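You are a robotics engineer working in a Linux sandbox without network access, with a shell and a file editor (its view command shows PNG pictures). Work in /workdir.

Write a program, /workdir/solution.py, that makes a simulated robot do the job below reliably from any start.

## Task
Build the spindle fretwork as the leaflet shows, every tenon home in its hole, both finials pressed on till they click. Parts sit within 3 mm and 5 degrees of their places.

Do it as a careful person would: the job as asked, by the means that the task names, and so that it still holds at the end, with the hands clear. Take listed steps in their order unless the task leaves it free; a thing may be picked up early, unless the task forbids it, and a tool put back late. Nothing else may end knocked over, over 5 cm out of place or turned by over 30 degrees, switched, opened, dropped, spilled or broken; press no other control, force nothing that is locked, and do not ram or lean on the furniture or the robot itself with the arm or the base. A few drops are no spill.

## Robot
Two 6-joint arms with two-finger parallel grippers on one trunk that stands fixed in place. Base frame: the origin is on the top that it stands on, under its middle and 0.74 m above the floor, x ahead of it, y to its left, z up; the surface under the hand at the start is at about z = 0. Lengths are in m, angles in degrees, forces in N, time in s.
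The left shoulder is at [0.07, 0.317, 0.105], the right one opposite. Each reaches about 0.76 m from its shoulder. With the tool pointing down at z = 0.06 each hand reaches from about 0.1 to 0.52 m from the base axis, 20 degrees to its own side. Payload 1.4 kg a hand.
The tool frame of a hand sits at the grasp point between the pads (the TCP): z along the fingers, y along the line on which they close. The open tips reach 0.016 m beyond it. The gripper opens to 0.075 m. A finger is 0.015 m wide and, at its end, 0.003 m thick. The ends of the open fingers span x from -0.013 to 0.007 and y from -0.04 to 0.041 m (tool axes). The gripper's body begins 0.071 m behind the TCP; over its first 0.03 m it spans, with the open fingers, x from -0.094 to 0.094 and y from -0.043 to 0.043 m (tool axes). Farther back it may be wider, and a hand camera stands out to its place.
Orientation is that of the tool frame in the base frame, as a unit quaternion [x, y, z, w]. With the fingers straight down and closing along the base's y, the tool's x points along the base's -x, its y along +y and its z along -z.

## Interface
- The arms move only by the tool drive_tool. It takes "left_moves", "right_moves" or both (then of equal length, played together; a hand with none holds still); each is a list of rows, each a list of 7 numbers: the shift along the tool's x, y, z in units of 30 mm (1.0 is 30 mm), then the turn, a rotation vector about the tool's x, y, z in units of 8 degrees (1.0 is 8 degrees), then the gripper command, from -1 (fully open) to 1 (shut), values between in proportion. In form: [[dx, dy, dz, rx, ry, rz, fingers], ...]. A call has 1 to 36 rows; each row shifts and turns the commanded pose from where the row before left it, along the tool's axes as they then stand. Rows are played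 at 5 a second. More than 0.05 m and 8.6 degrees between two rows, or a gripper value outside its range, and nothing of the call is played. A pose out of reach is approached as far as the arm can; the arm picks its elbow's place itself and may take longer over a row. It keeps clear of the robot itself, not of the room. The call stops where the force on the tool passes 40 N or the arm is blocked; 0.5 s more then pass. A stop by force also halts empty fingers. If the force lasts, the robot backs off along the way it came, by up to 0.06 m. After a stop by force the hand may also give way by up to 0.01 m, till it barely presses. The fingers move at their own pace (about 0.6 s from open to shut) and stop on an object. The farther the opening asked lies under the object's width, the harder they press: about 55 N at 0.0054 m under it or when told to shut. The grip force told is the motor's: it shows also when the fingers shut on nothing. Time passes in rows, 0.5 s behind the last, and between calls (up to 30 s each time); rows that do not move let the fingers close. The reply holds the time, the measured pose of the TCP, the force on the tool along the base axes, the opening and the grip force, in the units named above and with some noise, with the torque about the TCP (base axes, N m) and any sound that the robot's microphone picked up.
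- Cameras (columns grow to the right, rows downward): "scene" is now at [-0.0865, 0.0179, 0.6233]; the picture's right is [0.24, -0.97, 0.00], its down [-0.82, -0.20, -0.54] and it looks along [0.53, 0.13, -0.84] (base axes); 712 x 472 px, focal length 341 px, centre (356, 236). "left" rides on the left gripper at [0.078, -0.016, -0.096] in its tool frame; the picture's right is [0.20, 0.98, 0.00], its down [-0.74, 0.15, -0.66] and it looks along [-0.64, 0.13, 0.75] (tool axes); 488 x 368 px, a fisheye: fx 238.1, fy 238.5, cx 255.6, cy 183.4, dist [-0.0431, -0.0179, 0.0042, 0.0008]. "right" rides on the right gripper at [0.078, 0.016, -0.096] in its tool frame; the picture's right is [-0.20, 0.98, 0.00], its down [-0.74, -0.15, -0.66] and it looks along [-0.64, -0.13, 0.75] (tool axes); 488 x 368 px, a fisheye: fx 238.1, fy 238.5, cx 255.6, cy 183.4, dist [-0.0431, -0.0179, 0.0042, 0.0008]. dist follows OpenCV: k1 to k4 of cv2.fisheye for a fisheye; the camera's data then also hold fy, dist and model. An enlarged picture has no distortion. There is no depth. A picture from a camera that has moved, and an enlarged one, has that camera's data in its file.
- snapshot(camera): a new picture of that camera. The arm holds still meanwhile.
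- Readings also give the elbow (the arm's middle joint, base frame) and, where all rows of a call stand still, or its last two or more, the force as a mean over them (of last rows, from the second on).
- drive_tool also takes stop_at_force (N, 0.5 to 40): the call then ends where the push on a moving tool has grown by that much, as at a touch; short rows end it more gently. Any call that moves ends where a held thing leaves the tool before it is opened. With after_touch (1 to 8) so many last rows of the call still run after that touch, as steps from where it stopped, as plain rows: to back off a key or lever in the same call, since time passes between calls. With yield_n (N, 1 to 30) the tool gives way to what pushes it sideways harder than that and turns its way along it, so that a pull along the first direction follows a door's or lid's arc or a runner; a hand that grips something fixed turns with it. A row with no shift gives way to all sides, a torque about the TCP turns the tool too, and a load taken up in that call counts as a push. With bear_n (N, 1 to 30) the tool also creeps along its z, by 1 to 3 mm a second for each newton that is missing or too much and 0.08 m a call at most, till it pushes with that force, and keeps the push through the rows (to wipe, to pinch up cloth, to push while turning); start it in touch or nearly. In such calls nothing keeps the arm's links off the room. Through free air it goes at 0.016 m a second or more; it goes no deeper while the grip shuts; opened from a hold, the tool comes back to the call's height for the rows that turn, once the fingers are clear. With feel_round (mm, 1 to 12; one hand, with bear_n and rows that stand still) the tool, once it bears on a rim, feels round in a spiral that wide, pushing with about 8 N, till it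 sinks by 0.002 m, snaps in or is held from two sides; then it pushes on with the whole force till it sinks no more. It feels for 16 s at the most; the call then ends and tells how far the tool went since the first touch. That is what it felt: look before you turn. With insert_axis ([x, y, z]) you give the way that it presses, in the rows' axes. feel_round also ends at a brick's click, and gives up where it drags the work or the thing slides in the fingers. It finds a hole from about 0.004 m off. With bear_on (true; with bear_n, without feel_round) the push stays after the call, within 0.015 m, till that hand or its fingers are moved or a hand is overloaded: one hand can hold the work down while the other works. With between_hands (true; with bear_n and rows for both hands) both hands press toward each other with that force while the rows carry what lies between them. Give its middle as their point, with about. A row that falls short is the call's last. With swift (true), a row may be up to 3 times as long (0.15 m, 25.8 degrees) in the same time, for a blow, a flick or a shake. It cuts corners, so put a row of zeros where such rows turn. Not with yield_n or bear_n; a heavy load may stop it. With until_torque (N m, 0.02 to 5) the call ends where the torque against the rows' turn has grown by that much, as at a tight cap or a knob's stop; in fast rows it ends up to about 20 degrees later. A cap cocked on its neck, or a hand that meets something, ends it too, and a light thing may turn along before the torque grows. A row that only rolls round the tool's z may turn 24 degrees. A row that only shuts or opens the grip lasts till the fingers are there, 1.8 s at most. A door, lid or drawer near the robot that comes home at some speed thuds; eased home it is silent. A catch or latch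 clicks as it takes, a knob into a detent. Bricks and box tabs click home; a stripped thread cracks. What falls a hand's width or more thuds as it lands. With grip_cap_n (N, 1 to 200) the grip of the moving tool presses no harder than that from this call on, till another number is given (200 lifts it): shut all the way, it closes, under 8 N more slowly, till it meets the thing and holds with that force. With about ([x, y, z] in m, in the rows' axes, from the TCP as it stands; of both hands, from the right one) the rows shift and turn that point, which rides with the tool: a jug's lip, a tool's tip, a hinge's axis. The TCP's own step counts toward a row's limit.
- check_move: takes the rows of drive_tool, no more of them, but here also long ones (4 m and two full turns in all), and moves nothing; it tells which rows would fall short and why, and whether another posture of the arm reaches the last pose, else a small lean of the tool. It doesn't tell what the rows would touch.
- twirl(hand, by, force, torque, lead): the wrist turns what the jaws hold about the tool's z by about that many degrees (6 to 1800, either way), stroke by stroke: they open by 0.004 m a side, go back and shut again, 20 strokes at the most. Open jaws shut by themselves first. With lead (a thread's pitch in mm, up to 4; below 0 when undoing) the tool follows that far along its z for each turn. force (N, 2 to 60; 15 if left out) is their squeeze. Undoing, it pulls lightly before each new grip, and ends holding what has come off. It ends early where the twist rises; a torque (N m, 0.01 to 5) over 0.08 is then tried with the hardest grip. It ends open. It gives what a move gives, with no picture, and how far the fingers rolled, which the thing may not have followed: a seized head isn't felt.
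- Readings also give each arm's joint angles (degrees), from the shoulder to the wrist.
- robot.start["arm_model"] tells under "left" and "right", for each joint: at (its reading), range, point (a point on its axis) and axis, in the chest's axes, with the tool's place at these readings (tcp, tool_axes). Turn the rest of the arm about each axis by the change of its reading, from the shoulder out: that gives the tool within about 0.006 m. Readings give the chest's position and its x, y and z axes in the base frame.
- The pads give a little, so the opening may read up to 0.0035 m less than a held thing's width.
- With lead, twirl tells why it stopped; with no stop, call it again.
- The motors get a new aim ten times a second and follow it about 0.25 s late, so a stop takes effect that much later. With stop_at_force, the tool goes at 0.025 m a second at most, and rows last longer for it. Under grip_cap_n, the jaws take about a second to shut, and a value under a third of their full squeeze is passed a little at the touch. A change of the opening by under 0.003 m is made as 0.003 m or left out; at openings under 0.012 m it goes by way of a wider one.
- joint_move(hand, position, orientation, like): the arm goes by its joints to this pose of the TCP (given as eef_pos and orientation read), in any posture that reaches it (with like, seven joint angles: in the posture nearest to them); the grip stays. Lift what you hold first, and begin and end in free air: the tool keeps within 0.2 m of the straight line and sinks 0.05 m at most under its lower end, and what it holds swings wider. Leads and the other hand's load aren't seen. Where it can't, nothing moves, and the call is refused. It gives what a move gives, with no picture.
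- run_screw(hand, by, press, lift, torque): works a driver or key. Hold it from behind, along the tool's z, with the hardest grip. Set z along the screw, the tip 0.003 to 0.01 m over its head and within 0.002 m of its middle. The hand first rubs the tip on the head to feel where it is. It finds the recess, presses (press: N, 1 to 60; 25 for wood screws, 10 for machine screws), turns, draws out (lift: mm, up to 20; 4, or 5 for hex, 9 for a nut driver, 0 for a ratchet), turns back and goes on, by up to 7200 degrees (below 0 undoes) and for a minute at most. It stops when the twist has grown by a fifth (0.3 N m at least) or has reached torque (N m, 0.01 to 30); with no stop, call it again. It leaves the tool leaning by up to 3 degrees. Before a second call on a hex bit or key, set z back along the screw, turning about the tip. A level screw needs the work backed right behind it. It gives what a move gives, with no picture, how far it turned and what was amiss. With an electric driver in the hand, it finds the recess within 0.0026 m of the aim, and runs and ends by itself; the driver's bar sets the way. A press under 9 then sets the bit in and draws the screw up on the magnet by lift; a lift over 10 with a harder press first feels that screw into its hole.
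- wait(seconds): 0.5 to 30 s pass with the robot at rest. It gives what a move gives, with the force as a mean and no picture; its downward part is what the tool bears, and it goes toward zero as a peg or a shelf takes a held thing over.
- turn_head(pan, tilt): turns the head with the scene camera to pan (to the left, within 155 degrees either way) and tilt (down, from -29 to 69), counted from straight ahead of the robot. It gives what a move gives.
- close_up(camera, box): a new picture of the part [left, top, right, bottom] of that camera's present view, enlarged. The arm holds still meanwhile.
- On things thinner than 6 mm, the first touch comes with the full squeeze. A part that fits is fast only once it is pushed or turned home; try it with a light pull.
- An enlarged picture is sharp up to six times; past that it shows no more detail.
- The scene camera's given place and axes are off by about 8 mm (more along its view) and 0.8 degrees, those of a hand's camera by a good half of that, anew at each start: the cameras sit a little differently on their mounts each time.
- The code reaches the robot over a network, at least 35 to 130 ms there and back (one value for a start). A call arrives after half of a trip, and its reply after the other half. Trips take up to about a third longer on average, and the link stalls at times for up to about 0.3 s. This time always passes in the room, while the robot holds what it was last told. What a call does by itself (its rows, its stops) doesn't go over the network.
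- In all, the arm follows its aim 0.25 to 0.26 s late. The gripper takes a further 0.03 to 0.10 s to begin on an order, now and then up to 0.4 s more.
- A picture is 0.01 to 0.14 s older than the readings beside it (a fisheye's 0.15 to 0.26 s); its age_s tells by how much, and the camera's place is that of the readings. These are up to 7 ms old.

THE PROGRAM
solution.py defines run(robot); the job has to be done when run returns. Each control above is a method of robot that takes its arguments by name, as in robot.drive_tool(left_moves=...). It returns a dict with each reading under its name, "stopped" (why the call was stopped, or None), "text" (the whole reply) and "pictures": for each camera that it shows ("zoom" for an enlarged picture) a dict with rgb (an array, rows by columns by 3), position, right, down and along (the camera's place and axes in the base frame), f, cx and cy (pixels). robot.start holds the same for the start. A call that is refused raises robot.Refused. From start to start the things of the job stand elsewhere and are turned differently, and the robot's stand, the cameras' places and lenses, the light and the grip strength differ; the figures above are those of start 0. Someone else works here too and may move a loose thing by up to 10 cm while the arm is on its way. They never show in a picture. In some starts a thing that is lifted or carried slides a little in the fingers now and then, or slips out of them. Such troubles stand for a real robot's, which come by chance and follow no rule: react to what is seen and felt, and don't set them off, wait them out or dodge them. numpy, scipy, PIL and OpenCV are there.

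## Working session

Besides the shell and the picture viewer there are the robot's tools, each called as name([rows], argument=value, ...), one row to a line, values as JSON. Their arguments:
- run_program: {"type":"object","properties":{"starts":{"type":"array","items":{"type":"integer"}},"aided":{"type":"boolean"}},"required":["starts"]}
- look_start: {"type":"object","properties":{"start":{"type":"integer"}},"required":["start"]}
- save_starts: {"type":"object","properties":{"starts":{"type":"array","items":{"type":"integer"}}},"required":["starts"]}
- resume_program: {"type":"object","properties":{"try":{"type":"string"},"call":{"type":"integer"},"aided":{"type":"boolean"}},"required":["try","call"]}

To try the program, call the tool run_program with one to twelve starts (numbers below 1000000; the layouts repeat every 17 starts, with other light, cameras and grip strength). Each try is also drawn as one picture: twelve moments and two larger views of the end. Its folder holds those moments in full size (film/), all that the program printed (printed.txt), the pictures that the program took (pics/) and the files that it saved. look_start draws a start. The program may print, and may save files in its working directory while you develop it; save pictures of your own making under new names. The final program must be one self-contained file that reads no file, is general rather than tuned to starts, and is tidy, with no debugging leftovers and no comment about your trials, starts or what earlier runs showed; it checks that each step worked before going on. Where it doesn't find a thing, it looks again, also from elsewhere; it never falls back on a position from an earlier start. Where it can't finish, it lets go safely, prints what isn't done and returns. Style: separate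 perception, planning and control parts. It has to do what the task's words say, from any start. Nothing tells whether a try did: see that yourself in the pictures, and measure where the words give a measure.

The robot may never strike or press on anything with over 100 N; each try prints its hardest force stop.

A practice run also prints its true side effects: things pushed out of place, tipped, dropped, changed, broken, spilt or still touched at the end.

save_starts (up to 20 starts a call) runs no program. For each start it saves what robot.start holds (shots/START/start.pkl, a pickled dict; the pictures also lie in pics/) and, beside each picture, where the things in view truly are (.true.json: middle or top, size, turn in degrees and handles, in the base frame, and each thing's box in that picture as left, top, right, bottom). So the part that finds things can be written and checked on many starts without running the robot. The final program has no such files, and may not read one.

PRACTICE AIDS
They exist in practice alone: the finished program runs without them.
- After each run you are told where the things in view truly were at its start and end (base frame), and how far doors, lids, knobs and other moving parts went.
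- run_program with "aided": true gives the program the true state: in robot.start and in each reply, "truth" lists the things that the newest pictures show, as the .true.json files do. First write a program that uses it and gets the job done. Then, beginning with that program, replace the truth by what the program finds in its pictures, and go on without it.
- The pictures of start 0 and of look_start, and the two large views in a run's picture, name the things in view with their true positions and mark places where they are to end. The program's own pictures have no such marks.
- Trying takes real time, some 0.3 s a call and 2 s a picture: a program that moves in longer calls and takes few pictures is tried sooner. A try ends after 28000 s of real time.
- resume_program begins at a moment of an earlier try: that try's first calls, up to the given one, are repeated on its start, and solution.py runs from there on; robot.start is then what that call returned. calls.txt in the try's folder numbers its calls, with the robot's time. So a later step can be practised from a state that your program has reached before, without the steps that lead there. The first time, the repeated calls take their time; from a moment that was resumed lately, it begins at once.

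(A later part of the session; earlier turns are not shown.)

View /workdir/pics/m.png

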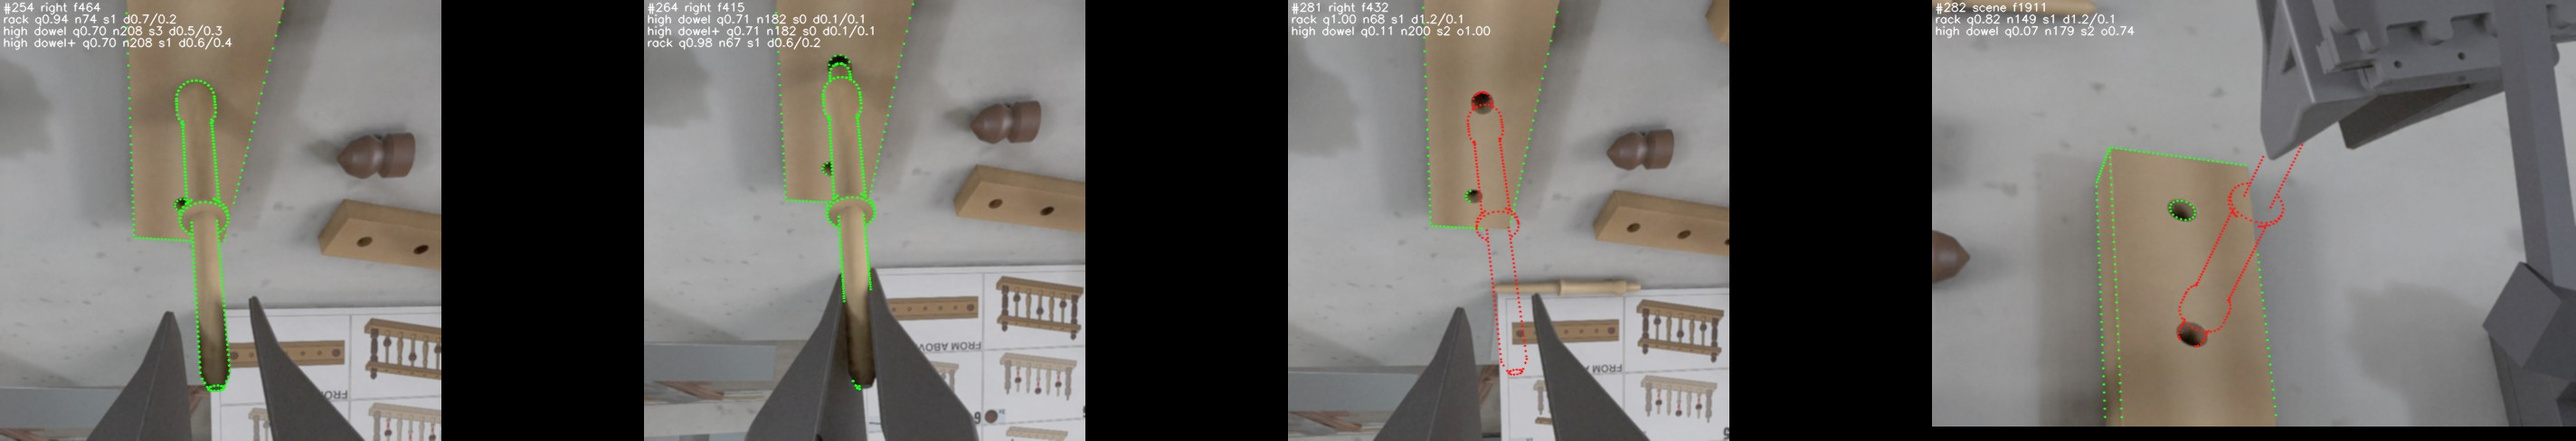

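```bash
cd /workdir; for d in runs/02[568]_start* runs/030_start*; do awk -v d=$d '/move_aside/{m=1} /TROUBLE/{t=1} / pick /{t=0} / put /{z=$NF+0; if((z<14||(z>25&&z<27))&&!m&&!t) print d,$0; m=0}' $d/log.txt; done | cut -c1-170; echo; cat runs/02[68]_start*/log.txt runs/030_start*/log.txt | grep TROUBLE | sed 's/^#[0-9]* //' | cut -c1-110 | sort | uniq -c | sort -rn
```

```text
runs/025_start15 #46 put left post tilt16 w28 merit -0.9 at [270.4 476.3 128.6] -> [286.3  45.3  24. ]
runs/025_start15 #79 put left post tilt16 w28 merit -1.0 at [204.3 477.9 127. ] -> [290.6 345.2  24. ]
runs/025_start15 #110 put left spindle tilt16 w14 merit -1.0 at [336.7 474.7 119. ] -> [287.3 145.4  24. ]
runs/025_start15 #164 put left spindle tilt20 w14 merit -0.9 at [301.1 -61.4 121.3] -> [288.5 245.8  24. ]
runs/025_start15 #222 put left low dowel tilt16 w10 merit -0.8 at [236.7 -64.  121.2] -> [285.8  95.8  24. ]
runs/025_start15 #299 put left high dowel tilt20 w10 merit -0.9 at [368.6 -61.  121.6] -> [287.6 195.9  24. ]
runs/025_start15 #550 put left top rail tilt20 w40 merit -2.3 at [462.2 197.   18.7] -> [288.3 195.5 154. ]
runs/025_start15 #633 put right finial tilt90 w24 merit -2.4 at [161.7  27.9  24.2] -> [287.8  46.2 172. ]
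runs/025_start3 #49 put left post tilt16 w28 merit -0.8 at [262.1 538.6 129.6] -> [253.5 128.5  24. ]
runs/025_start3 #80 put left post tilt16 w28 merit -0.8 at [196.  535.9 128.3] -> [264.5 428.2  24. ]
runs/025_start3 #124 put left spindle tilt16 w14 merit -1.0 at [324.7 541.8 120.4] -> [257.  228.4  24. ]
runs/025_start3 #162 put left spindle tilt16 w14 merit -1.0 at [284.7  -9.  120.7] -> [260.3 328.3  24. ]
runs/025_start3 #209 put left low dowel tilt16 w10 merit -0.8 at [219.6 -13.3 119.7] -> [254.8 178.3  24. ]
runs/025_start3 #239 put left low dowel tilt16 w10 merit -0.8 at [129.8 532.1 120.3] -> [261.7 378.1  24. ]
runs/025_start3 #332 put left ball tilt20 w29 merit -1.2 at [172.4 -66.7  24. ] -> [255.2 178.8  67. ]
runs/025_start3 #416 put left ball tilt20 w29 merit -0.9 at [333.  189.7  24.3] -> [259.2 278.1 109. ]
runs/025_start3 #764 put left finial tilt80 w24 merit -4.6 at [130.2 121.   22.6] -> [264.  426.7 172. ]
runs/025_start4 #44 put left post tilt16 w28 merit -0.9 at [311.1 472.8 128. ] -> [301.2  40.7  24. ]
runs/025_start4 #79 put left post tilt16 w28 merit -1.0 at [377.1 465.7 129.5] -> [315.8 340.6  24. ]
runs/025_start4 #114 put left spindle tilt20 w14 merit -0.8 at [443.  461.5 117.9] -> [305.7 140.5  24. ]
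runs/025_start4 #158 put left spindle tilt25 w14 merit -0.9 at [307.9 -77.3 121. ] -> [310.7 241.4  24. ]
runs/025_start4 #211 put left low dowel tilt16 w10 merit -1.0 at [245.3 478.8 120. ] -> [302.8  90.9  24. ]
runs/025_start4 #254 put left low dowel tilt20 w10 merit -0.9 at [243.1 -79.9 119.5] -> [312.8 291.   24. ]
runs/025_start4 #300 put left high dowel tilt25 w10 merit -1.0 at [374.2 -74.1 112.3] -> [307.7 191.1  24. ]
runs/025_start4 #553 put left top rail tilt32 w40 merit -2.2 at [396.7 221.8  17.8] -> [307.8 190.2 154. ]
runs/025_start9 #68 put left post tilt16 w28 merit -1.0 at [327.5 549.5 128. ] -> [353.6 159.9  24. ]
runs/025_start9 #113 put left post tilt16 w28 merit -1.0 at [392.7 542.9 127.3] -> [319.9 458.2  24. ]
runs/025_start9 #144 put left spindle tilt16 w14 merit -0.9 at [326.4  39.2 120.4] -> [342.1 259.5  24. ]
runs/025_start9 #175 put left spindle tilt25 w14 merit -0.8 at [459.3 539.1 120.2] -> [330.6 359.1  24. ]
runs/025_start9 #205 put left low dowel tilt16 w10 merit -1.0 at [262.  554.3 119.8] -> [347.6 210.1  24. ]
runs/025_start9 #248 put left low dowel tilt16 w10 merit -0.9 at [260.6  40.9 119.9] -> [325.1 408.9  24. ]
runs/025_start9 #283 put left high dowel tilt20 w10 merit -1.0 at [392.5  38.3 118.8] -> [336.2 309.6  24. ]
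runs/025_start9 #592 put left top rail tilt-32 w40 merit -2.7 at [129.7  -0.8  20.4] -> [335.1 308.2 154. ]
runs/026_start17 #133 put left post tilt16 w28 merit -0.9 at [305.4 437.9 126.9] -> [310.5 365.2  24. ]
runs/026_start17 #196 put left spindle tilt20 w14 merit -0.9 at [439.2 438.8 116.1] -> [313.3 265.2  24. ]
runs/026_start17 #274 put left low dowel tilt16 w10 merit -0.8 at [194.3 -57.6 119.2] -> [312.  315.5  24. ]
runs/026_start17 #558 put left finial tilt80 w24 merit -3.1 at [403.3 115.9  24.3] -> [397.8  94.9  12.2]
runs/026_start18 #42 put left post tilt20 w28 merit -1.1 at [351.5 344.2 125.7] -> [291.1 -45.2  24. ]
runs/026_start18 #80 put left post tilt16 w28 merit -0.9 at [417.2 345.2 127.5] -> [277.3 254.5  24. ]
runs/026_start18 #112 put left spindle tilt20 w14 merit -0.8 at [482.4 349.9 119.9] -> [286.5  54.6  24. ]
runs/026_start18 #148 put left spindle tilt38 w14 merit -0.8 at [ 346.5 -143.4  123.3] -> [281.6 154.5  24. ]
runs/026_start18 #184 put left low dowel tilt16 w10 merit -1.1 at [286.  342.6 115.6] -> [289.    4.6  24. ]
runs/026_start18 #217 put left low dowel tilt30 w10 merit -0.8 at [ 282.9 -139.1  121.9] -> [278.9 204.2  24. ]
runs/026_start18 #265 put right high dowel tilt20 w10 merit -1.1 at [ 414.7 -148.2  119.8] -> [283.9 103.5  24. ]
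runs/026_start18 #543 put left top rail tilt32 w40 merit -1.5 at [392.5  91.7  16. ] -> [283.9 103.5 154. ]
runs/026_start18 #640 put right finial tilt80 w24 merit -3.1 at [171.6   0.6  24.5] -> [276.6 253.1 172. ]
runs/026_start19 #43 put left post tilt16 w28 merit -1.2 at [342.7 442.8 128. ] -> [371.9  43.9  24. ]
runs/026_start19 #71 put left post tilt16 w28 merit -0.9 at [407.8 446.7 128.4] -> [357.3 343.3  24. ]
runs/026_start19 #103 put left spindle tilt20 w14 merit -0.9 at [474.1 451.4 116.6] -> [366.7 143.6  24. ]
runs/026_start19 #133 put left spindle tilt30 w14 merit -0.8 at [402.7 -66.  118.6] -> [361.9 243.3  24. ]
runs/026_start19 #167 put left low dowel tilt16 w10 merit -0.9 at [277.  438.2 119.5] -> [368.7  93.2  24. ]
runs/026_start19 #206 put left low dowel tilt20 w10 merit -0.9 at [337.4 -50.6 118.2] -> [359.5 293.   24. ]
runs/026_start19 #252 put left high dowel tilt38 w10 merit -0.8 at [181.6 463.3 270.3] -> [364.6 193.7  24. ]
runs/026_start19 #546 put left top rail tilt32 w40 merit -2.1 at [489.4 187.3  17.9] -> [364.5 195.4 154. ]
runs/026_start22 #78 put left post tilt16 w28 merit -0.8 at [287.9 455.1 128.2] -> [319.5 341.6  24. ]
runs/026_start22 #108 put left spindle tilt16 w14 merit -0.9 at [419.3 465.1 119.8] -> [320.9 141.8  24. ]
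runs/026_start22 #139 put left spindle tilt20 w14 merit -1.0 at [326.7 -71.1 120.6] -> [319.8 242.3  24. ]
runs/026_start22 #208 put left low dowel tilt16 w10 merit -0.9 at [262.6 -74.4 121.8] -> [319.5 292.5  24. ]
runs/026_start22 #236 put left high dowel tilt25 w10 merit -0.9 at [396.5 -75.3 119.7] -> [320.3 192.3  24. ]
runs/026_start22 #497 put left top rail tilt20 w40 merit -2.4 at [412.1 179.4  20.1] -> [320.7 191.7 154. ]
runs/026_start22 #537 put left finial tilt80 w24 merit -3.1 at [211.5  51.3  23.5] -> [322.4  41.7 172. ]
runs/026_start23 #42 put left post tilt16 w28 merit -1.0 at [405.  374.1 127.8] -> [321.7 -34.5  24. ]
runs/026_start23 #110 put left spindle tilt25 w14 merit -0.9 at [536.3 377.2 119.5] -> [319.6  65.8  24. ]
runs/026_start23 #173 put left low dowel tilt16 w10 merit -0.9 at [340.7 372.1 119.9] -> [319.8  15.9  24. ]
runs/026_start23 #551 put left finial tilt80 w24 merit -2.7 at [490.9 187.4  22.3] -> [324.8 -35.2 172. ]
runs/026_start24 #42 put left post tilt20 w28 merit -1.2 at [343.4 344.9 128.1] -> [310.7 -82.5  24. ]
runs/026_start24 #85 put left post tilt16 w28 merit -0.9 at [408.4 348.1 128.9] -> [302.7 217.3  24. ]
runs/026_start24 #117 put left spindle tilt20 w14 merit -0.9 at [475.3 350.9 120.6] -> [308.3  17.7  24. ]
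runs/026_start24 #164 put right spindle tilt25 w14 merit -1.3 at [ 362.2 -194.6  115.5] -> [304.8 117.4  24. ]
runs/026_start24 #196 put right low dowel tilt16 w10 merit -0.9 at [ 298.7 -182.3  114.5] -> [308.7 -32.6  24. ]
runs/026_start24 #253 put left low dowel tilt16 w10 merit -0.9 at [278.1 342.  118.8] -> [304.2 167.1  24. ]
runs/026_start24 #288 put right high dowel tilt20 w10 merit -0.9 at [ 429.5 -203.7  118.7] -> [306.3  67.2  24. ]
runs/026_start24 #321 put right ball tilt20 w29 merit -0.9 at [116.1 -29.6  23.9] -> [308.2 -33.2  67. ]
runs/026_start24 #540 put left top rail tilt32 w40 merit -1.4 at [398.7 111.6  18.1] -> [305.7  67.3 154. ]
runs/026_start24 #638 put left finial tilt70 w24 merit -4.0 at [207.1  89.1  22.8] -> [301.7 217.8 172. ]
runs/026_start25 #41 put left post tilt16 w28 merit -0.9 at [352.6 340.6 129.4] -> [264.6 -52.8  24. ]
runs/026_start25 #97 put left post tilt16 w28 merit -1.0 at [286.2 339.  127.2] -> [355.2 233.1  24. ]
runs/026_start25 #130 put left spindle tilt16 w14 merit -0.9 at [417.8 340.3 118.1] -> [294.8  42.9  24. ]
runs/026_start25 #159 put left spindle tilt38 w14 merit -0.8 at [ 354.7 -148.3  119. ] -> [324.8 138.6  24. ]
runs/026_start25 #192 put left low dowel tilt16 w10 merit -0.9 at [220.  338.3 120.5] -> [280.7  -4.6  24. ]
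runs/026_start25 #222 put left low dowel tilt30 w10 merit -0.8 at [ 288.  -152.1  117.7] -> [340.1 186.   24. ]
runs/026_start25 #300 put left high dowel tilt38 w10 merit -0.8 at [181.3 443.  264. ] -> [310.   89.9  24. ]
runs/026_start25 #429 put left ball tilt25 w29 merit -1.6 at [535.5  22.6  23.6] -> [309.9  90.1 109. ]
runs/026_start27 #42 put left post tilt20 w28 merit -0.9 at [365.7 346.4 125.4] -> [366.8 346.1  25.9]
runs/026_start27 #72 put left post tilt25 w28 merit -0.8 at [365.8 347.4 128.9] -> [329.9 -91.6  24. ]
runs/026_start27 #111 put left post tilt16 w28 merit -0.9 at [431.2 333.  127.5] -> [357.  207.5  24. ]
runs/026_start27 #142 put left spindle tilt20 w14 merit -0.9 at [497.3 321.1 120.8] -> [338.6   8.2  24. ]
runs/026_start27 #180 put left spindle tilt38 w14 merit -0.9 at [ 351.1 -187.9  111.7] -> [347.4 107.9  24. ]
runs/026_start27 #218 put left low dowel tilt20 w10 merit -0.9 at [303.3 360.  119.8] -> [334.7 -41.2  24. ]
runs/026_start27 #277 put left low dowel tilt30 w10 merit -0.8 at [186.6 448.9 266.9] -> [352.9 157.1  24. ]
runs/026_start27 #331 put right high dowel tilt20 w10 merit -1.5 at [ 418.1 -193.   119.9] -> [344.4  59.9  24. ]
runs/026_start27 #366 put right ball tilt20 w29 merit -0.9 at [190.  101.   23.8] -> [335.2 -39.3  67. ]
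runs/026_start27 #577 put right top rail tilt32 w40 merit -1.2 at [475.3  69.8  24.6] -> [344.6  60.  154. ]
runs/026_start27 #706 put left finial tilt80 w24 merit -2.3 at [191.3 -64.4  22.2] -> [359.4 208.5 172. ]
runs/026_start28 #68 put left post tilt20 w28 merit -0.8 at [342.2 377.1 129.4] -> [264.4 -69.7  24. ]
runs/026_start28 #696 put right finial tilt80 w24 merit -2.1 at [164.4 -32.5  24.8] -> [288.1 228.7 172. ]
runs/026_start29 #75 put left post tilt16 w28 merit -0.9 at [408.1 333.7 128.4] -> [362.2 218.9  24. ]
runs/026_start29 #109 put left spindle tilt16 w14 merit -1.1 at [475.7 329.3 120.1] -> [351.4  19.5  24. ]
runs/026_start29 #142 put left spindle tilt30 w14 merit -1.0 at [ 263.6 -156.8  120. ] -> [355.9 120.2  24. ]
runs/026_start29 #182 put left low dowel tilt16 w10 merit -1.1 at [277.3 344.1 118.4] -> [347.8 -29.8  24. ]
runs/026_start29 #216 put left low dowel tilt25 w10 merit -0.9 at [ 195.9 -159.4  119.2] -> [358.1 170.2  24. ]
runs/026_start29 #246 put left high dowel tilt30 w10 merit -0.9 at [ 327.7 -157.9  111.4] -> [352.7  69.8  24. ]
runs/026_start30 #42 put left post tilt16 w28 merit -0.9 at [416.6 358.1 127.5] -> [298.3 -33.1  24. ]
runs/026_start30 #75 put left post tilt16 w28 merit -0.9 at [483.7 355.5 128.4] -> [311.2 266.2  24. ]
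runs/026_start30 #109 put left spindle tilt25 w14 merit -0.9 at [551.  353.2 119.7] -> [302.2  66.7  24. ]
runs/026_start30 #140 put left spindle tilt38 w14 merit -0.9 at [ 306.7 -175.2  121.1] -> [307.1 166.8  24. ]
runs/026_start30 #181 put left low dowel tilt16 w10 merit -0.9 at [350.6 362.2 119.5] -> [301.4  16.8  24. ]
runs/026_start30 #216 put left low dowel tilt30 w10 merit -0.9 at [ 239.2 -175.1  119.3] -> [309.3 216.2  24. ]
runs/026_start30 #266 put left high dowel tilt38 w10 merit -0.8 at [189.5 426.9 239.2] -> [304.8 116.4  24. ]
runs/026_start30 #419 put left ball tilt25 w29 merit -1.1 at [195.3  93.3  26.2] -> [300.8  17.   67. ]
runs/026_start31 #45 put left post tilt20 w28 merit -0.9 at [374.3 360.8 130.1] -> [334.2 -32.9  24. ]
runs/026_start31 #82 put left post tilt16 w28 merit -1.0 at [439.5 355.9 127.7] -> [330.  266.8  24. ]
runs/026_start31 #149 put left spindle tilt30 w14 merit -0.8 at [ 297.1 -143.7  120.7] -> [331.1 166.9  24. ]
runs/026_start31 #184 put left low dowel tilt16 w10 merit -0.9 at [310.2 367.8 120.6] -> [333.2  17.   24. ]
runs/026_start31 #215 put left low dowel tilt25 w10 merit -0.9 at [ 231.8 -145.4  121.9] -> [330.2 217.1  24. ]
runs/026_start31 #248 put left high dowel tilt38 w10 merit -1.0 at [ 365.6 -145.   120.8] -> [331.9 117.1  24. ]
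runs/026_start31 #446 put left ball tilt25 w29 merit -1.3 at [227.1 368.2  23.7] -> [330.6 216.   67. ]
runs/026_start31 #534 put left top rail tilt32 w40 merit -1.7 at [463.3 111.4  25.3] -> [332.1 116.6 154. ]
runs/028_start32 #46 put left post tilt16 w28 merit -0.9 at [258.6 467.  128.2] -> [275.6  37.4  24. ]
runs/028_start32 #81 put left post tilt16 w28 merit -0.9 at [193.5 468.7 127.5] -> [280.  337.4  24. ]
runs/028_start32 #111 put left spindle tilt16 w14 merit -0.9 at [324.8 467.  117.9] -> [276.8 137.6  24. ]
runs/028_start32 #145 put left spindle tilt20 w14 merit -0.9 at [290.8 -68.1 119.4] -> [277.9 237.7  24. ]
runs/028_start32 #176 put left low dowel tilt16 w10 merit -1.0 at [226.  -71.4 122.5] -> [275.4  88.   24. ]
runs/028_start32 #207 put left low dowel tilt16 w10 merit -0.8 at [126.4 471.4 121.9] -> [278.4 288.   24. ]
runs/028_start32 #244 put left high dowel tilt20 w10 merit -0.9 at [356.8 -67.1 119.4] -> [277.1 188.   24. ]
runs/028_start32 #294 put left ball tilt20 w29 merit -1.1 at [360.1 264.7  23.8] -> [276.8  87.7  67. ]
runs/028_start32 #494 put left top rail tilt20 w40 merit -1.7 at [451.8 189.3  17.1] -> [278.1 187.6 154. ]
runs/028_start33 #46 put left post tilt16 w28 merit -0.9 at [325.4 458.1 128.7] -> [282.   37.9  24. ]
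runs/028_start33 #76 put left post tilt16 w28 merit -1.0 at [259.3 461.6 129.1] -> [274.5 337.6  24. ]
runs/028_start33 #107 put left spindle tilt16 w14 merit -0.9 at [391.7 454.5 120.8] -> [279.5 137.4  24. ]
runs/028_start33 #140 put left spindle tilt20 w14 merit -0.9 at [320.8 -76.8 120.8] -> [276.9 237.3  24. ]
runs/028_start33 #169 put left low dowel tilt16 w10 merit -0.9 at [193.2 466.2 118.1] -> [280.4  87.3  24. ]
runs/028_start33 #211 put left low dowel tilt20 w10 merit -0.8 at [255.2 -77.3 121.5] -> [275.3 287.   24. ]
runs/028_start33 #243 put left high dowel tilt30 w10 merit -0.9 at [387.3 -80.6 122.1] -> [277.5 187.3  24. ]
runs/028_start33 #450 put left top rail tilt32 w40 merit -1.8 at [424.1 160.8  18.1] -> [278.3 187.3 154. ]
runs/028_start34 #114 put left post tilt16 w28 merit -0.9 at [300.7 440.7 127.4] -> [304.5 367.6  24. ]
runs/028_start34 #253 put left low dowel tilt16 w10 merit -0.8 at [236.5 442.6 117.8] -> [304.9 317.8  24. ]
runs/028_start34 #613 put left finial tilt70 w24 merit -3.8 at [206.4  29.4  24.1] -> [302.1 367.3 172. ]
runs/028_start36 #47 put left post tilt20 w28 merit -1.0 at [333.7 438.  127.7] -> [365.5  39.4  24. ]
runs/028_start36 #86 put left post tilt16 w28 merit -0.9 at [398.9 442.6 128.6] -> [348.8 338.7  24. ]
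runs/028_start36 #133 put left spindle tilt20 w14 merit -0.9 at [465.  447.2 120. ] -> [359.8 139.3  24. ]
< truncated lines 142-174 >
...tilt38 w14 merit -0.8 at [ 347.5 -142.6  122.6] -> [317.6 144.4  24. ]
runs/028_start42 #186 put left low dowel tilt16 w10 merit -1.1 at [214.2 344.6 118.9] -> [273.4   0.5  24. ]
runs/028_start42 #224 put left low dowel tilt30 w10 merit -0.9 at [ 281.2 -147.9  119.1] -> [332.8 191.8  24. ]
runs/028_start42 #295 put right high dowel tilt20 w10 merit -1.4 at [ 414.7 -138.   119.1] -> [304.3  96.1  24. ]
runs/028_start42 #449 put left ball tilt25 w29 merit -1.5 at [525.7  92.9  23.9] -> [303.8  96.3 109. ]
runs/028_start42 #559 put right top rail tilt32 w40 merit -1.0 at [441.6 118.4  17.6] -> [303.9  96.6 154. ]
runs/028_start43 #78 put left post tilt16 w28 merit -0.9 at [318.  546.7 127.9] -> [347.1 158.2  24. ]
runs/028_start43 #107 put left post tilt16 w28 merit -0.8 at [383.6 542.3 128.3] -> [311.2 455.9  24. ]
runs/028_start43 #138 put left spindle tilt16 w14 merit -0.9 at [320.5  37.  118.6] -> [334.8 257.9  24. ]
runs/028_start43 #170 put left spindle tilt25 w14 merit -0.9 at [448.8 537.8 120.2] -> [323.  357.1  24. ]
runs/028_start43 #201 put left low dowel tilt16 w10 merit -0.9 at [252.7 551.5 119.9] -> [340.7 207.9  24. ]
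runs/028_start43 #244 put left low dowel tilt16 w10 merit -0.9 at [254.2  35.6 120.7] -> [316.8 406.9  24. ]
runs/028_start43 #278 put left high dowel tilt20 w10 merit -0.9 at [386.4  36.1 119.8] -> [328.7 307.8  24. ]
runs/028_start43 #533 put left top rail tilt-32 w40 merit -2.7 at [129.4   1.   19.3] -> [329.6 307.2 154. ]
runs/028_start44 #41 put left post tilt25 w28 merit -1.0 at [372.8 361.  127.6] -> [336.7 -76.6  24. ]
runs/028_start44 #108 put left spindle tilt20 w14 merit -0.8 at [503.  335.7 119.1] -> [345.3  22.7  24. ]
runs/028_start44 #164 put right spindle tilt30 w14 merit -0.9 at [ 358.7 -174.3  118.8] -> [354.3 122.   24. ]
runs/028_start44 #201 put right low dowel tilt16 w10 merit -0.9 at [ 294.2 -167.   116.3] -> [340.8 -27.5  24. ]
runs/028_start44 #309 put right high dowel tilt20 w10 merit -1.4 at [ 424.5 -181.1  120.3] -> [349.3  71.7  24. ]
runs/028_start44 #654 put left top rail tilt32 w40 merit -1.9 at [485.   86.2  18.7] -> [350.5  72.5 154. ]
runs/028_start44 #728 put left top rail tilt32 w40 merit -2.7 at [349.3  73.9 212.7] -> [485.1  86.1  -0. ]
runs/028_start44 #780 put left top rail tilt32 w40 merit -1.8 at [483.1  85.8  17.8] -> [350.1  72.7 154. ]
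runs/028_start46 #44 put left post tilt25 w28 merit -1.0 at [398.4 329.5 126.9] -> [330.  -84.7  24. ]
runs/028_start46 #82 put left post tilt16 w28 merit -0.8 at [332.9 335.6 126.8] -> [350.1 214.4  24. ]
runs/028_start46 #114 put left spindle tilt16 w14 merit -1.0 at [464.7 324.1 119.6] -> [336.7  15.3  24. ]
runs/028_start46 #145 put left spindle tilt30 w14 merit -0.9 at [ 244.  -159.4  120.3] -> [342.3 115.9  24. ]
runs/028_start46 #178 put left low dowel tilt16 w10 merit -1.2 at [267.7 341.7 118.1] -> [332.7 -33.8  24. ]
runs/028_start46 #212 put left low dowel tilt25 w10 merit -0.9 at [ 178.3 -158.8  117.8] -> [345.4 165.9  24. ]
runs/028_start47 #42 put left post tilt16 w28 merit -1.0 at [426.3 358.2 129.1] -> [307.1 -33.5  24. ]
runs/028_start47 #80 put left post tilt16 w28 merit -0.8 at [492.9 355.7 129.6] -> [320.7 265.8  24. ]
runs/028_start47 #113 put left spindle tilt25 w14 merit -1.0 at [558.9 353.3 118.5] -> [311.1  66.2  24. ]
runs/028_start47 #145 put left spindle tilt38 w14 merit -0.8 at [ 314.3 -174.4  119.1] -> [315.3 165.4  24. ]
runs/028_start47 #181 put left low dowel tilt16 w10 merit -0.9 at [360.9 360.9 119.3] -> [308.7  15.8  24. ]
runs/028_start47 #217 put left low dowel tilt30 w10 merit -1.0 at [ 248.1 -177.2  120.4] -> [317.7 215.3  24. ]
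runs/028_start47 #259 put right high dowel tilt25 w10 merit -1.3 at [ 381.1 -175.8  117.8] -> [313.6 117.   24. ]
runs/028_start47 #482 put right ball tilt45 w29 merit -1.0 at [132.1 225.2  24.6] -> [160. 180.  13.]
runs/028_start47 #595 put left top rail tilt20 w40 merit -1.3 at [494.6 110.4  17.5] -> [314.3 116.4 154. ]
runs/030_start48 #88 put left post tilt16 w28 merit -0.8 at [451.4 361.6 127.1] -> [340.2 272.7  24. ]
runs/030_start48 #122 put left spindle tilt20 w14 merit -0.9 at [517.6 356.2 120.4] -> [341.7  72.6  24. ]
runs/030_start48 #154 put left spindle tilt30 w14 merit -0.8 at [ 305.9 -137.9  121.6] -> [340.8 172.4  24. ]
runs/030_start48 #229 put left low dowel tilt25 w10 merit -0.9 at [ 239.6 -140.2  120.3] -> [339.8 223.4  24. ]
runs/030_start48 #264 put left high dowel tilt38 w10 merit -1.0 at [ 372.7 -139.5  121.6] -> [341.1 122.9  24. ]
runs/030_start48 #433 put left ball tilt20 w29 merit -1.0 at [245.8 250.2  24.3] -> [341.4 121.9 109. ]
runs/030_start48 #677 put right finial tilt90 w24 merit -3.2 at [ 483.7 -247.1   23.4] -> [ 471.6 -263.9   12.1]
runs/030_start49 #48 put left post tilt16 w28 merit -1.1 at [266.5 467.4 129.1] -> [281.1  36.6  24. ]
runs/030_start49 #86 put left post tilt16 w28 merit -0.9 at [201.  469.  126.6] -> [286.1 336.5  24. ]
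runs/030_start49 #125 put left spindle tilt16 w14 merit -1.0 at [330.9 465.  119. ] -> [282.6 136.3  24. ]
runs/030_start49 #155 put left spindle tilt20 w14 merit -1.0 at [297.9 -71.  119.6] -> [284.1 236.4  24. ]
runs/030_start49 #191 put left low dowel tilt16 w10 merit -0.9 at [231.1 -70.8 118.2] -> [281.1  86.9  24. ]
runs/030_start49 #222 put left low dowel tilt16 w10 merit -0.8 at [134.9 470.8 121. ] -> [284.8 286.9  24. ]
runs/030_start49 #536 put left top rail tilt20 w40 merit -1.8 at [458.3 188.2  18.3] -> [284.1 186.3 154. ]
runs/030_start49 #644 put left finial tilt80 w24 merit -2.9 at [401.1  57.9  23.9] -> [282.7  37.9 172. ]
runs/030_start50 #47 put left post tilt16 w28 merit -0.8 at [317.8 473.  126.1] -> [271.8  52.3  24. ]
runs/030_start50 #77 put left post tilt16 w28 merit -0.9 at [252.7 475.8 129.1] -> [266.3 352.2  24. ]
runs/030_start50 #108 put left spindle tilt16 w14 merit -1.0 at [384.2 469.1 120.9] -> [269.9 152.2  24. ]
runs/030_start50 #143 put left spindle tilt20 w14 merit -1.0 at [310.7 -62.1 118.2] -> [267.9 252.3  24. ]
runs/030_start50 #172 put left low dowel tilt16 w10 merit -0.9 at [184.1 481.8 118.2] -> [271.  102.6  24. ]
runs/030_start50 #208 put left low dowel tilt20 w10 merit -0.8 at [244.5 -62.2 117.8] -> [266.6 302.2  24. ]
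runs/030_start50 #249 put left high dowel tilt30 w10 merit -0.8 at [376.7 -65.4 117.5] -> [268.8 202.4  24. ]
runs/030_start50 #398 put left top rail tilt32 w40 merit -1.9 at [414.8 175.1  19.7] -> [269.8 202.7 154. ]
runs/030_start51 #137 put left post tilt16 w28 merit -1.0 at [379.  425.7 127.3] -> [319.5  54.4  24. ]
runs/030_start51 #206 put left spindle tilt20 w14 merit -0.8 at [259.2 -62.1 119.5] -> [317.9 154.6  24. ]
runs/030_start51 #309 put left low dowel tilt16 w10 merit -0.9 at [193.1 -65.7 119.5] -> [315.6 304.7  24. ]
runs/030_start53 #53 put left post tilt16 w28 merit -1.3 at [333.1 437.2 128.7] -> [364.2  39.   24. ]
runs/030_start53 #89 put left post tilt16 w28 merit -0.9 at [398.9 443.  128.9] -> [347.6 338.6  24. ]
runs/030_start53 #157 put left spindle tilt30 w14 merit -0.8 at [396.6 -70.2 119. ] -> [353.1 238.9  24. ]
runs/030_start53 #208 put left low dowel tilt16 w10 merit -0.9 at [266.3 434.2 120.3] -> [361.7  88.8  24. ]
runs/030_start53 #242 put left low dowel tilt20 w10 merit -0.8 at [333.7 -55.8 119.9] -> [348.9 288.7  24. ]
runs/030_start53 #275 put left high dowel tilt55 w10 merit -1.0 at [461.2 -86.4 119.7] -> [354.4 188.7  24. ]
runs/030_start53 #410 put left ball tilt20 w29 merit -1.0 at [168.  131.3  25.7] -> [355.3 189.2 109. ]
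runs/030_start54 #46 put left post tilt16 w28 merit -0.8 at [255.5 517.9 127.5] -> [243.9 106.8  24. ]
runs/030_start54 #84 put left post tilt16 w28 merit -0.9 at [189.  514.2 127.8] -> [256.8 406.3  24. ]
runs/030_start54 #118 put left spindle tilt16 w14 merit -0.9 at [320.7 519.5 119.7] -> [248.4 206.5  24. ]
runs/030_start54 #147 put left spindle tilt16 w14 merit -1.0 at [275.  -31.3 120.1] -> [252.4 306.3  24. ]
runs/030_start54 #180 put left low dowel tilt16 w10 merit -0.8 at [211.2 -34.2 118. ] -> [245.9 156.4  24. ]
runs/030_start54 #207 put left low dowel tilt16 w10 merit -0.9 at [122.6 512.1 122.3] -> [254.3 356.1  24. ]
runs/030_start54 #247 put left high dowel tilt16 w10 merit -0.9 at [341.4 -30.8 121.8] -> [249.9 256.2  24. ]
runs/030_start54 #520 put left top rail tilt20 w40 merit -1.9 at [388.9 225.   19. ] -> [251.1 256.3 154. ]
runs/030_start55 #70 put left post tilt16 w28 merit -0.9 at [310.3 470.4 127.5] -> [302.9  39.5  24. ]
runs/030_start55 #132 put left spindle tilt20 w14 merit -0.9 at [439.1 458.9 116.9] -> [306.5 138.9  24. ]
runs/030_start55 #165 put left spindle tilt20 w14 merit -0.9 at [311.2 -78.1 120. ] -> [311.  238.7  24. ]
runs/030_start55 #196 put left low dowel tilt16 w10 merit -0.9 at [244.6 476.9 119.3] -> [304.9  89.   24. ]
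runs/030_start55 #244 put left low dowel tilt20 w10 merit -0.8 at [245.5 -81.1 122.2] -> [312.7 288.5  24. ]
runs/030_start55 #286 put left high dowel tilt30 w10 merit -0.8 at [376.8 -76.1 121. ] -> [308.2 189.6  24. ]
runs/030_start55 #355 put left ball tilt20 w29 merit -0.9 at [214.1  95.6  23.5] -> [308.4 188.2 109. ]
runs/030_start56 #81 put left post tilt12 w28 merit -0.9 at [291.1 450.5 128.2] -> [322.5 336.4  24. ]
runs/030_start56 #110 put left spindle tilt16 w14 merit -0.9 at [423.5 458.6 117.5] -> [322.1 136.5  24. ]
runs/030_start56 #141 put left spindle tilt20 w14 merit -0.9 at [326.4 -73.8 119.4] -> [321.8 236.5  24. ]
runs/030_start56 #212 put left low dowel tilt16 w10 merit -0.8 at [263.  -77.3 119.9] -> [322.  287.2  24. ]
runs/030_start56 #248 put left high dowel tilt30 w10 merit -0.9 at [393.6 -78.8 121.3] -> [321.7 187.1  24. ]
runs/030_start56 #318 put left ball tilt30 w29 merit -0.9 at [99.6  1.5 23.6] -> [322.8 185.9 109. ]
runs/030_start56 #423 put left ball tilt20 w29 merit -1.0 at [162.2 -32.2  24.2] -> [323.2 287.9  67. ]
runs/030_start59 #46 put left post tilt16 w28 merit -0.9 at [353.1 349.9 128.1] -> [269.2 -43.2  24. ]
runs/030_start59 #78 put left post tilt16 w28 merit -0.8 at [287.  349.9 126. ] -> [356.9 243.4  24. ]
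runs/030_start59 #117 put left spindle tilt16 w14 merit -0.9 at [418.6 349.8 119.5] -> [298.4  52.3  24. ]
runs/030_start59 #149 put left spindle tilt38 w14 merit -0.9 at [ 358.  -138.4  120.1] -> [327.7 148.8  24. ]
runs/030_start59 #187 put left low dowel tilt16 w10 merit -0.9 at [222.2 349.4 115. ] -> [284.7   4.5  24. ]
runs/030_start59 #215 put left low dowel tilt30 w10 merit -0.8 at [ 293.4 -142.4  119.9] -> [342.4 196.9  24. ]
runs/030_start59 #280 put right high dowel tilt20 w10 merit -1.4 at [ 422.9 -134.6  116.5] -> [312.6 100.2  24. ]
runs/030_start59 #409 put left ball tilt25 w29 merit -1.5 at [537.1  31.9  23.4] -> [312.9 100.3 109. ]
runs/030_start59 #492 put left ball tilt25 w29 merit -1.5 at [536.2  97.4  25.7] -> [341.8 195.6  67. ]
runs/030_start59 #528 put right top rail tilt32 w40 merit -1.1 at [451.1 122.   18.9] -> [313.2 100.1 154. ]
runs/030_start60 #69 put left post tilt16 w28 merit -0.9 at [322.1 538.5 128.6] -> [349.2 150.6  24. ]
runs/030_start60 #101 put left post tilt16 w28 merit -0.8 at [386.7 534.  128.3] -> [314.6 448.8  24. ]
runs/030_start60 #132 put left spindle tilt16 w14 merit -0.9 at [322.2  30.7 118.8] -> [337.1 250.3  24. ]
runs/030_start60 #163 put left spindle tilt25 w14 merit -0.8 at [452.  530.2 119.9] -> [325.5 349.9  24. ]
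runs/030_start60 #192 put left low dowel tilt16 w10 merit -0.9 at [256.8  29.6 120.7] -> [342.8 200.7  24. ]
runs/030_start60 #230 put left low dowel tilt16 w10 merit -0.8 at [256.3 544.7 121.4] -> [319.7 400.   24. ]
runs/030_start60 #258 put left high dowel tilt20 w10 merit -0.9 at [389.   28.8 119.7] -> [331.5 300.6  24. ]
runs/030_start60 #663 put left top rail tilt-32 w40 merit -3.0 at [130.4  29.8  19.1] -> [329.5 298.3 154. ]
runs/030_start61 #44 put left post tilt25 w28 merit -0.9 at [369.  351.7 128.3] -> [333.5 -86.2  24. ]
runs/030_start61 #78 put left post tilt16 w28 merit -1.0 at [433.9 338.7 128.6] -> [359.6 212.4  24. ]
runs/030_start61 #109 put left spindle tilt20 w14 merit -0.9 at [498.8 325.6 119.5] -> [341.7  12.9  24. ]
runs/030_start61 #163 put right spindle tilt30 w14 merit -0.9 at [ 355.8 -181.5  118.9] -> [351.2 114.1  24. ]
runs/030_start61 #202 put right low dowel tilt16 w10 merit -0.9 at [ 290.9 -174.4  116.9] -> [338.4 -35.3  24. ]
runs/030_start61 #247 put left low dowel tilt16 w10 merit -0.9 at [305.5 367.7 115.6] -> [355.3 164.   24. ]
runs/030_start61 #287 put right high dowel tilt20 w10 merit -1.3 at [ 423.  -188.1  121.2] -> [346.4  63.7  24. ]
runs/030_start61 #532 put left top rail tilt32 w40 merit -1.9 at [481.2  79.9  18.6] -> [347.7  64.2 154. ]
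runs/030_start61 #592 put right finial tilt80 w24 merit -3.2 at [220.9  22.9  23. ] -> [335.9 -85.6 172. ]
runs/030_start64 #73 put left post tilt16 w28 merit -0.8 at [486.9 354.  129.8] -> [314.1 264.9  24. ]
runs/030_start64 #216 put left low dowel tilt30 w10 merit -0.9 at [ 240.  -176.9  118.3] -> [310.7 215.4  24. ]
runs/030_start64 #259 put right high dowel tilt25 w10 merit -1.0 at [ 372.3 -175.2  119.2] -> [ 372.6 -176.1   25.9]
runs/030_start64 #715 put right finial tilt90 w24 merit -2.8 at [405.4 -68.3  25.6] -> [300.1 -33.6 172. ]

      6 TROUBLE in advance no arm can bring a ball to its place
      5 TROUBLE in advance there is no place to put the top rail
      5 TROUBLE in advance no arm can bring a finial to its place
      3 TROUBLE in pick the high dowel does not come clear
      3 TROUBLE in pick the finial is not where it was
      3 TROUBLE in pick the fingers missed the ball
      3 TROUBLE in pick the ball is not where it was
      3 TROUBLE in line_up the ball cannot be lined up with its place
      3 TROUBLE in advance no finial is to be found
      2 TROUBLE in reaim the left arm was stopped: stopped in row 5 (left hand): the force on the tool passed its limi
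      2 TROUBLE in press the high dowel is not in its place
      1 TROUBLE in travel_to the left arm was stopped: stopped in row 9 (left hand): the held thing left the tool; the
      1 TROUBLE in travel_to the left arm was stopped: stopped in row 5 (left hand): the held thing left the tool; the
      1 TROUBLE in travel_to the left arm was stopped: stopped in row 10 (left hand): the held thing left the tool; th
      1 TROUBLE in sight_held the ball is not in the fingers as it should be
      1 TROUBLE in reaim the left arm was stopped: stopped in row 17 (left hand): the held thing left the tool; the co
      1 TROUBLE in press the left arm was stopped: stopped in row 3 (left hand): the held thing left the tool; the com
      1 TROUBLE in pick the way to the finial is not free
      1 TROUBLE in pick the low dowel does not come clear
      1 TROUBLE in pick the left arm was stopped: stopped in row 5 (left hand): the held thing left the tool; the comm
      1 TROUBLE in pick the high dowel is not where it was
      1 TROUBLE in advance no high dowel is to be found
```

```bash
cd /workdir; cat src/f1_survey.py; sed -n '60,98p' src/c4_find.py
```

```text
# ======================================================================================
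# Control: looking around
# ======================================================================================

BARS = {"bottom rail": 1, "top rail": 1, "rack": 2}
KIT = collections.Counter(kind for kind, _ in STEPS)
TOUR = ((0, 35, 0.4), (35, 45, 0.3), (-30, 30, 0.3), (30, 45, 0.3), (-35, 55, 0.3), (20, 25, 0.35))


class Survey:
    """Moves the arms out of the scene camera's way, or their cameras about, to learn where everything is."""

    def __init__(self, robot):
        self.world = World(robot.start)
        self.eyes = Eyes(robot, self.world)
        self.finder, self.scene = Finder(self.eyes), self.world.cameras["scene"]
        self.hands = {side: Hand(robot, self.world, side) for side in SIDES}
        self.hand, self.unsorted = None, {}

    def park(self):
        """Clears the scene camera's view; a held part stays over the table, and the long top rail where it is."""
        for hand in sorted(self.hands.values(), key=lambda hand: hand is not self.hand):
            if hand.held() is None:
                hand.park()
            elif hand.held().kind != "top rail":
                hand.travel_to(np.r_[SIDES[hand.side] * 50 * DEG, TUCKED[1:]])

    def use(self, side):
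        """Makes way for that arm and, the first time, learns its errors."""
        for hand in self.hands.values():
            if hand.side != side:
                hand.park()
        self.hand = self.hands[side]
        if not self.hand.arm.learnt:
            self.learn_arm(self.hand)
            self.hand.arm.learnt = True
        return self.hand

    def sides_by_ease(self, target):
        """The arms to look at a spot with: the one that holds a part, else both, the handier one first."""
        return ([side for side, hand in self.hands.items() if hand.held()]
                or sorted(SIDES, key=lambda side: np.linalg.norm(target - arm_foot(side)) - 0.25 * self.world.arms[side].learnt))

    def view_from_hand(self, side, target, *wish):
        """Takes a hand to where its camera sees the target; gives that camera, or None if there is no such place."""
        hand = self.use(side)
        joints = plan_viewpoint(self.world, hand.arm, target, *wish)
        if joints is None:
            return None
        hand.travel_to(joints)
        return hand.camera

    def observe_bars(self, view, camera, target):
        bars = [bar for bar in self.world.all_on(TABLE) if bar.kind in BARS]
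        for bar in sorted(bars, key=lambda bar: np.linalg.norm(bar.middle() - target)):
            self.eyes.observe(view, camera, bar)

    def learn_arm(self, hand):
        """Finds the errors of an arm and its camera by looking at the nearest rails and racks from several sides."""
        bars = [bar.middle() for bar in self.world.all_on(TABLE) if bar.kind in BARS]
        bars.sort(key=lambda middle: np.linalg.norm(middle - arm_foot(hand.side)))
        for target, wish in zip(itertools.cycle(bars[:3]), TOUR):
            joints = plan_viewpoint(self.world, hand.arm, target, *wish)
            if joints is not None:
                hand.travel_to(joints)
                view = self.eyes.overview(hand.camera)
                self.eyes.observe_fingers(view, hand.camera)
                self.observe_bars(view, hand.camera, target)

    def outlooks(self, cells, unseen):
        """Cameras to look with: the scene camera with the arms in ever new places, and the hands' over the unseen cells."""
        yield self.scene
        self.park()
        yield self.scene
        spots = list(WORK_AREA[48::60, 40::64].reshape(-1, 3))
        for _ in range(14):
            interest = unseen * np.exp(np.minimum(Fence(self.world.ground).distance(cells), 0) / 0.08)
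            leads = self.finder.leads
            target = leads.pop(0) if leads else spots.pop(np.argmax((cdist(spots, cells) < 0.11) @ interest))
            camera = self.view_from_hand(self.sides_by_ease(target)[0], target, 0, 15, 0.35)
            if camera is not None:
                yield camera
                yield self.scene

    def search(self, wanted):
        """Looks from one place after another till at least that many things of each kind are known."""
        def missing():
            return [kind for kind, count in wanted.items() if len(self.world.all_of(kind)) < count]

        cells = WORK_AREA[::4, ::4].reshape(-1, 3) + 12 * MM * UP
        unseen, fresh = np.ones(len(cells)), np.ones(len(cells), bool)
        for camera in self.outlooks(cells, unseen) if missing() else ():
            covered = camera.covers(carry(inverse(camera.pose()), cells))
            shown = unscreened(camera, cells, covered, self.world.screens(camera))
            if camera is self.scene and (shown & fresh).sum() < 20:
                continue
            view = self.eyes.overview(camera)
            if camera is self.scene:
                fresh &= ~shown
            else:
                self.observe_bars(view, camera, camera.pose()[:3, 3])
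            unseen[shown & self.eyes.sample(view, camera, cells[None])[1][0]] *= 0.1
            self.find_bars(view, camera)
            self.finder.find_loose(view, camera, [kind for kind, count in KIT.items() if len(self.world.all_of(kind)) < count])
            if not missing():
                break

    def find_bars(self, view, camera):
        for kind, count in BARS.items():
            for _ in range(count - len(self.world.all_of(kind))):
                bar = self.finder.find_bar(view, camera, kind)
                if bar is not None and kind == "rack":
                    self.doubt_holes(bar)

    def doubt_holes(self, rack):
        """All holes of a rack are to be looked at; till then those that seem free count as holding the thickest rod."""
        for hole in free_holes(self.world, rack):
            self.world.add("post", rack, pose(p=hole), IN_HOLE)
        self.unsorted.update({rod: [] for rod in self.world.all_on(rack)})

    def doubt(self, part):
        """A part was not seen where it should be."""
        if part.parent in self.world.all_of("rack"):
            self.doubt_holes(part.parent)
        else:
            self.world.forget(part)

    def sort_rods(self):
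        """Looks at the racks from the side to tell what stands in their doubtful holes."""
        for rack in self.world.all_of("rack"):
            rods, target = [rod for rod in self.world.all_on(rack) if rod in self.unsorted], rack.middle() + 60 * MM * UP
            for side, tilt, offset in itertools.product(self.sides_by_ease(target), (50, 35), (0, 35)):
                if all(is_clear(self.unsorted[rod]) for rod in rods):
                    break
                outward, across = target - arm_foot(side), rack.pose()[:3, 1]
                swing = np.arctan(np.cross(outward, across)[2] / (outward @ across + 1e-9)) / DEG
                camera = self.view_from_hand(side, target, np.clip(swing, -55, 55) - np.sign(swing) * offset, tilt, 0.35)
                view = camera and self.eyes.shoot(camera, np.concatenate([thing.outline() for thing in (rack, *rods)]))
                if view and self.eyes.observe(view, camera, rack, [slid(rack, 3, 2)]):
                    for rod in rods:
                        self.unsorted[rod] += self.finder.rod_scores(view, camera, rod)
            if rods and not any(self.unsorted[rod] for rod in rods):
                self.world.forget(rack)
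                raise Trouble("a rack is not where it was")
            for rod in rods:
                kind = rod_kind(self.unsorted.pop(rod))
                self.world.forget(rod)
                if kind is not None:
                    self.world.add(kind, rack, rod.place.value, IN_HOLE)

    def check_on(self, thing):
        """Forgets a thing that is gone from its spot; a bottom rail that carries parts is only let go for a newly found one."""
        view = self.eyes.shoot(self.scene, thing.outline(), 25 * MM)
        if view and self.eyes.observe(view, self.scene, thing, [slid(thing, 3, 2), slid(thing, 10, 6)]) is False:
            riders = self.world.riders(thing)
            self.world.forget(thing)
            if riders and thing.kind == "bottom rail":
                self.world.carry_over(riders, thing, self.finder.find_bar(self.eyes.overview(self.scene), self.scene, thing.kind))

    def find_frame(self):
        """Checks on what lies on the table and seeks the rails and racks that are not known."""
        self.park()
        for thing in self.world.all_on(TABLE):
            self.check_on(thing)
        self.search(BARS)
        if not self.world.all_of("bottom rail"):
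            raise Trouble("the bottom rail is not to be found")

    def find_kit(self):
        """Seeks whatever else is missing of the kit and notes what stands around it."""
        self.use(self.hand.side if self.hand else self.sides_by_ease(self.world.all_of("bottom rail")[0].middle())[0])
        self.sort_rods()
        self.search(KIT)
        self.finder.leads.clear()
        if any(len(self.world.all_of(kind)) < KIT[kind] for kind in RODS):
            for rack in self.world.all_of("rack"):
                self.doubt_holes(rack)
        self.sort_rods()
        self.park()
        self.finder.chart_clutter(self.eyes.overview(self.scene), self.scene)
    T = pose(R, spot - R @ shape.middle * [1, 1, 0] + depth * UP)
    tipping = 14 if kind == "ball" and lean else 2.5 if kind in RODS else 0.5
    tipped = respread(spread(2 if kind in RODS else 0.2, (tipping, tipping, 0)), pose(p=-shape.middle))
    return kind, T, on_table(shape, T, shift, turn) + tipped


def guesses_at(spot, length, bearing):
    """What a patch of wood of that length may be, in rounds from the usual to the rare."""
    if length > 85 * MM:
        return [[resting(kind, spot, 90 * DEG, bearing + flip, 10, 4) for kind in RODS for flip in (0, np.pi)]]
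    yaws = np.arange(0, 360, 30) * DEG
    return [[resting("ball", spot, 0, 0, 6, 0)] + [resting("finial", spot, 90 * DEG, yaw, 6, 12) for yaw in yaws],
            [resting("finial", spot, 0, 0, 6, 0)]
            + [resting("ball", spot, lean * DEG, yaw, 6, 0) for lean in (30, 60, 88) for yaw in yaws[::1 + (lean == 30)]]]


class Finder:
    """Makes out the parts of the kit among whatever else is on the table."""

    def __init__(self, eyes):
        self.eyes, self.world, self.leads = eyes, eyes.world, []

    def wood_map(self, view, camera, height):
        """For each cell of the work area at that height: 1 for wood not yet accounted for, -1 for none, 0 for unseen."""
        points = WORK_AREA + height * UP
        colours, shown = self.eyes.sample(view, camera, points)
        shown = unscreened(camera, points, shown, self.world.arm_screens(camera))
        return 2.0 * unscreened(camera, behind(camera, points, 0), shown & is_timber(colours), self.world.screens(camera)) - shown

    def dark_map(self, view, camera, bar, height):
        """Which cells at that height over a bar show wood that is darker and, unlike a shadow, less yellow than its own."""
        points = WORK_AREA + (bar.shape.size[2] + height) * UP
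        colours, shown = self.eyes.sample(view, camera, points)
        ground = behind(camera, points, bar.shape.size[2])
        shown &= (np.abs(carry(inverse(bar.pose()), ground)) < bar.shape.half - MM)[..., :2].all(-1)
        shown = unscreened(camera, ground, shown & is_timber(colours), self.world.screens(camera, bar))
        green, yellow = colours[..., 1], (colours[..., 1] + 3) / (colours[..., 2] + 3)
        return shown & (green < 0.8 * np.median(green[shown])) & (yellow < 0.9 * np.median(yellow[shown])) if shown.any() else shown
```

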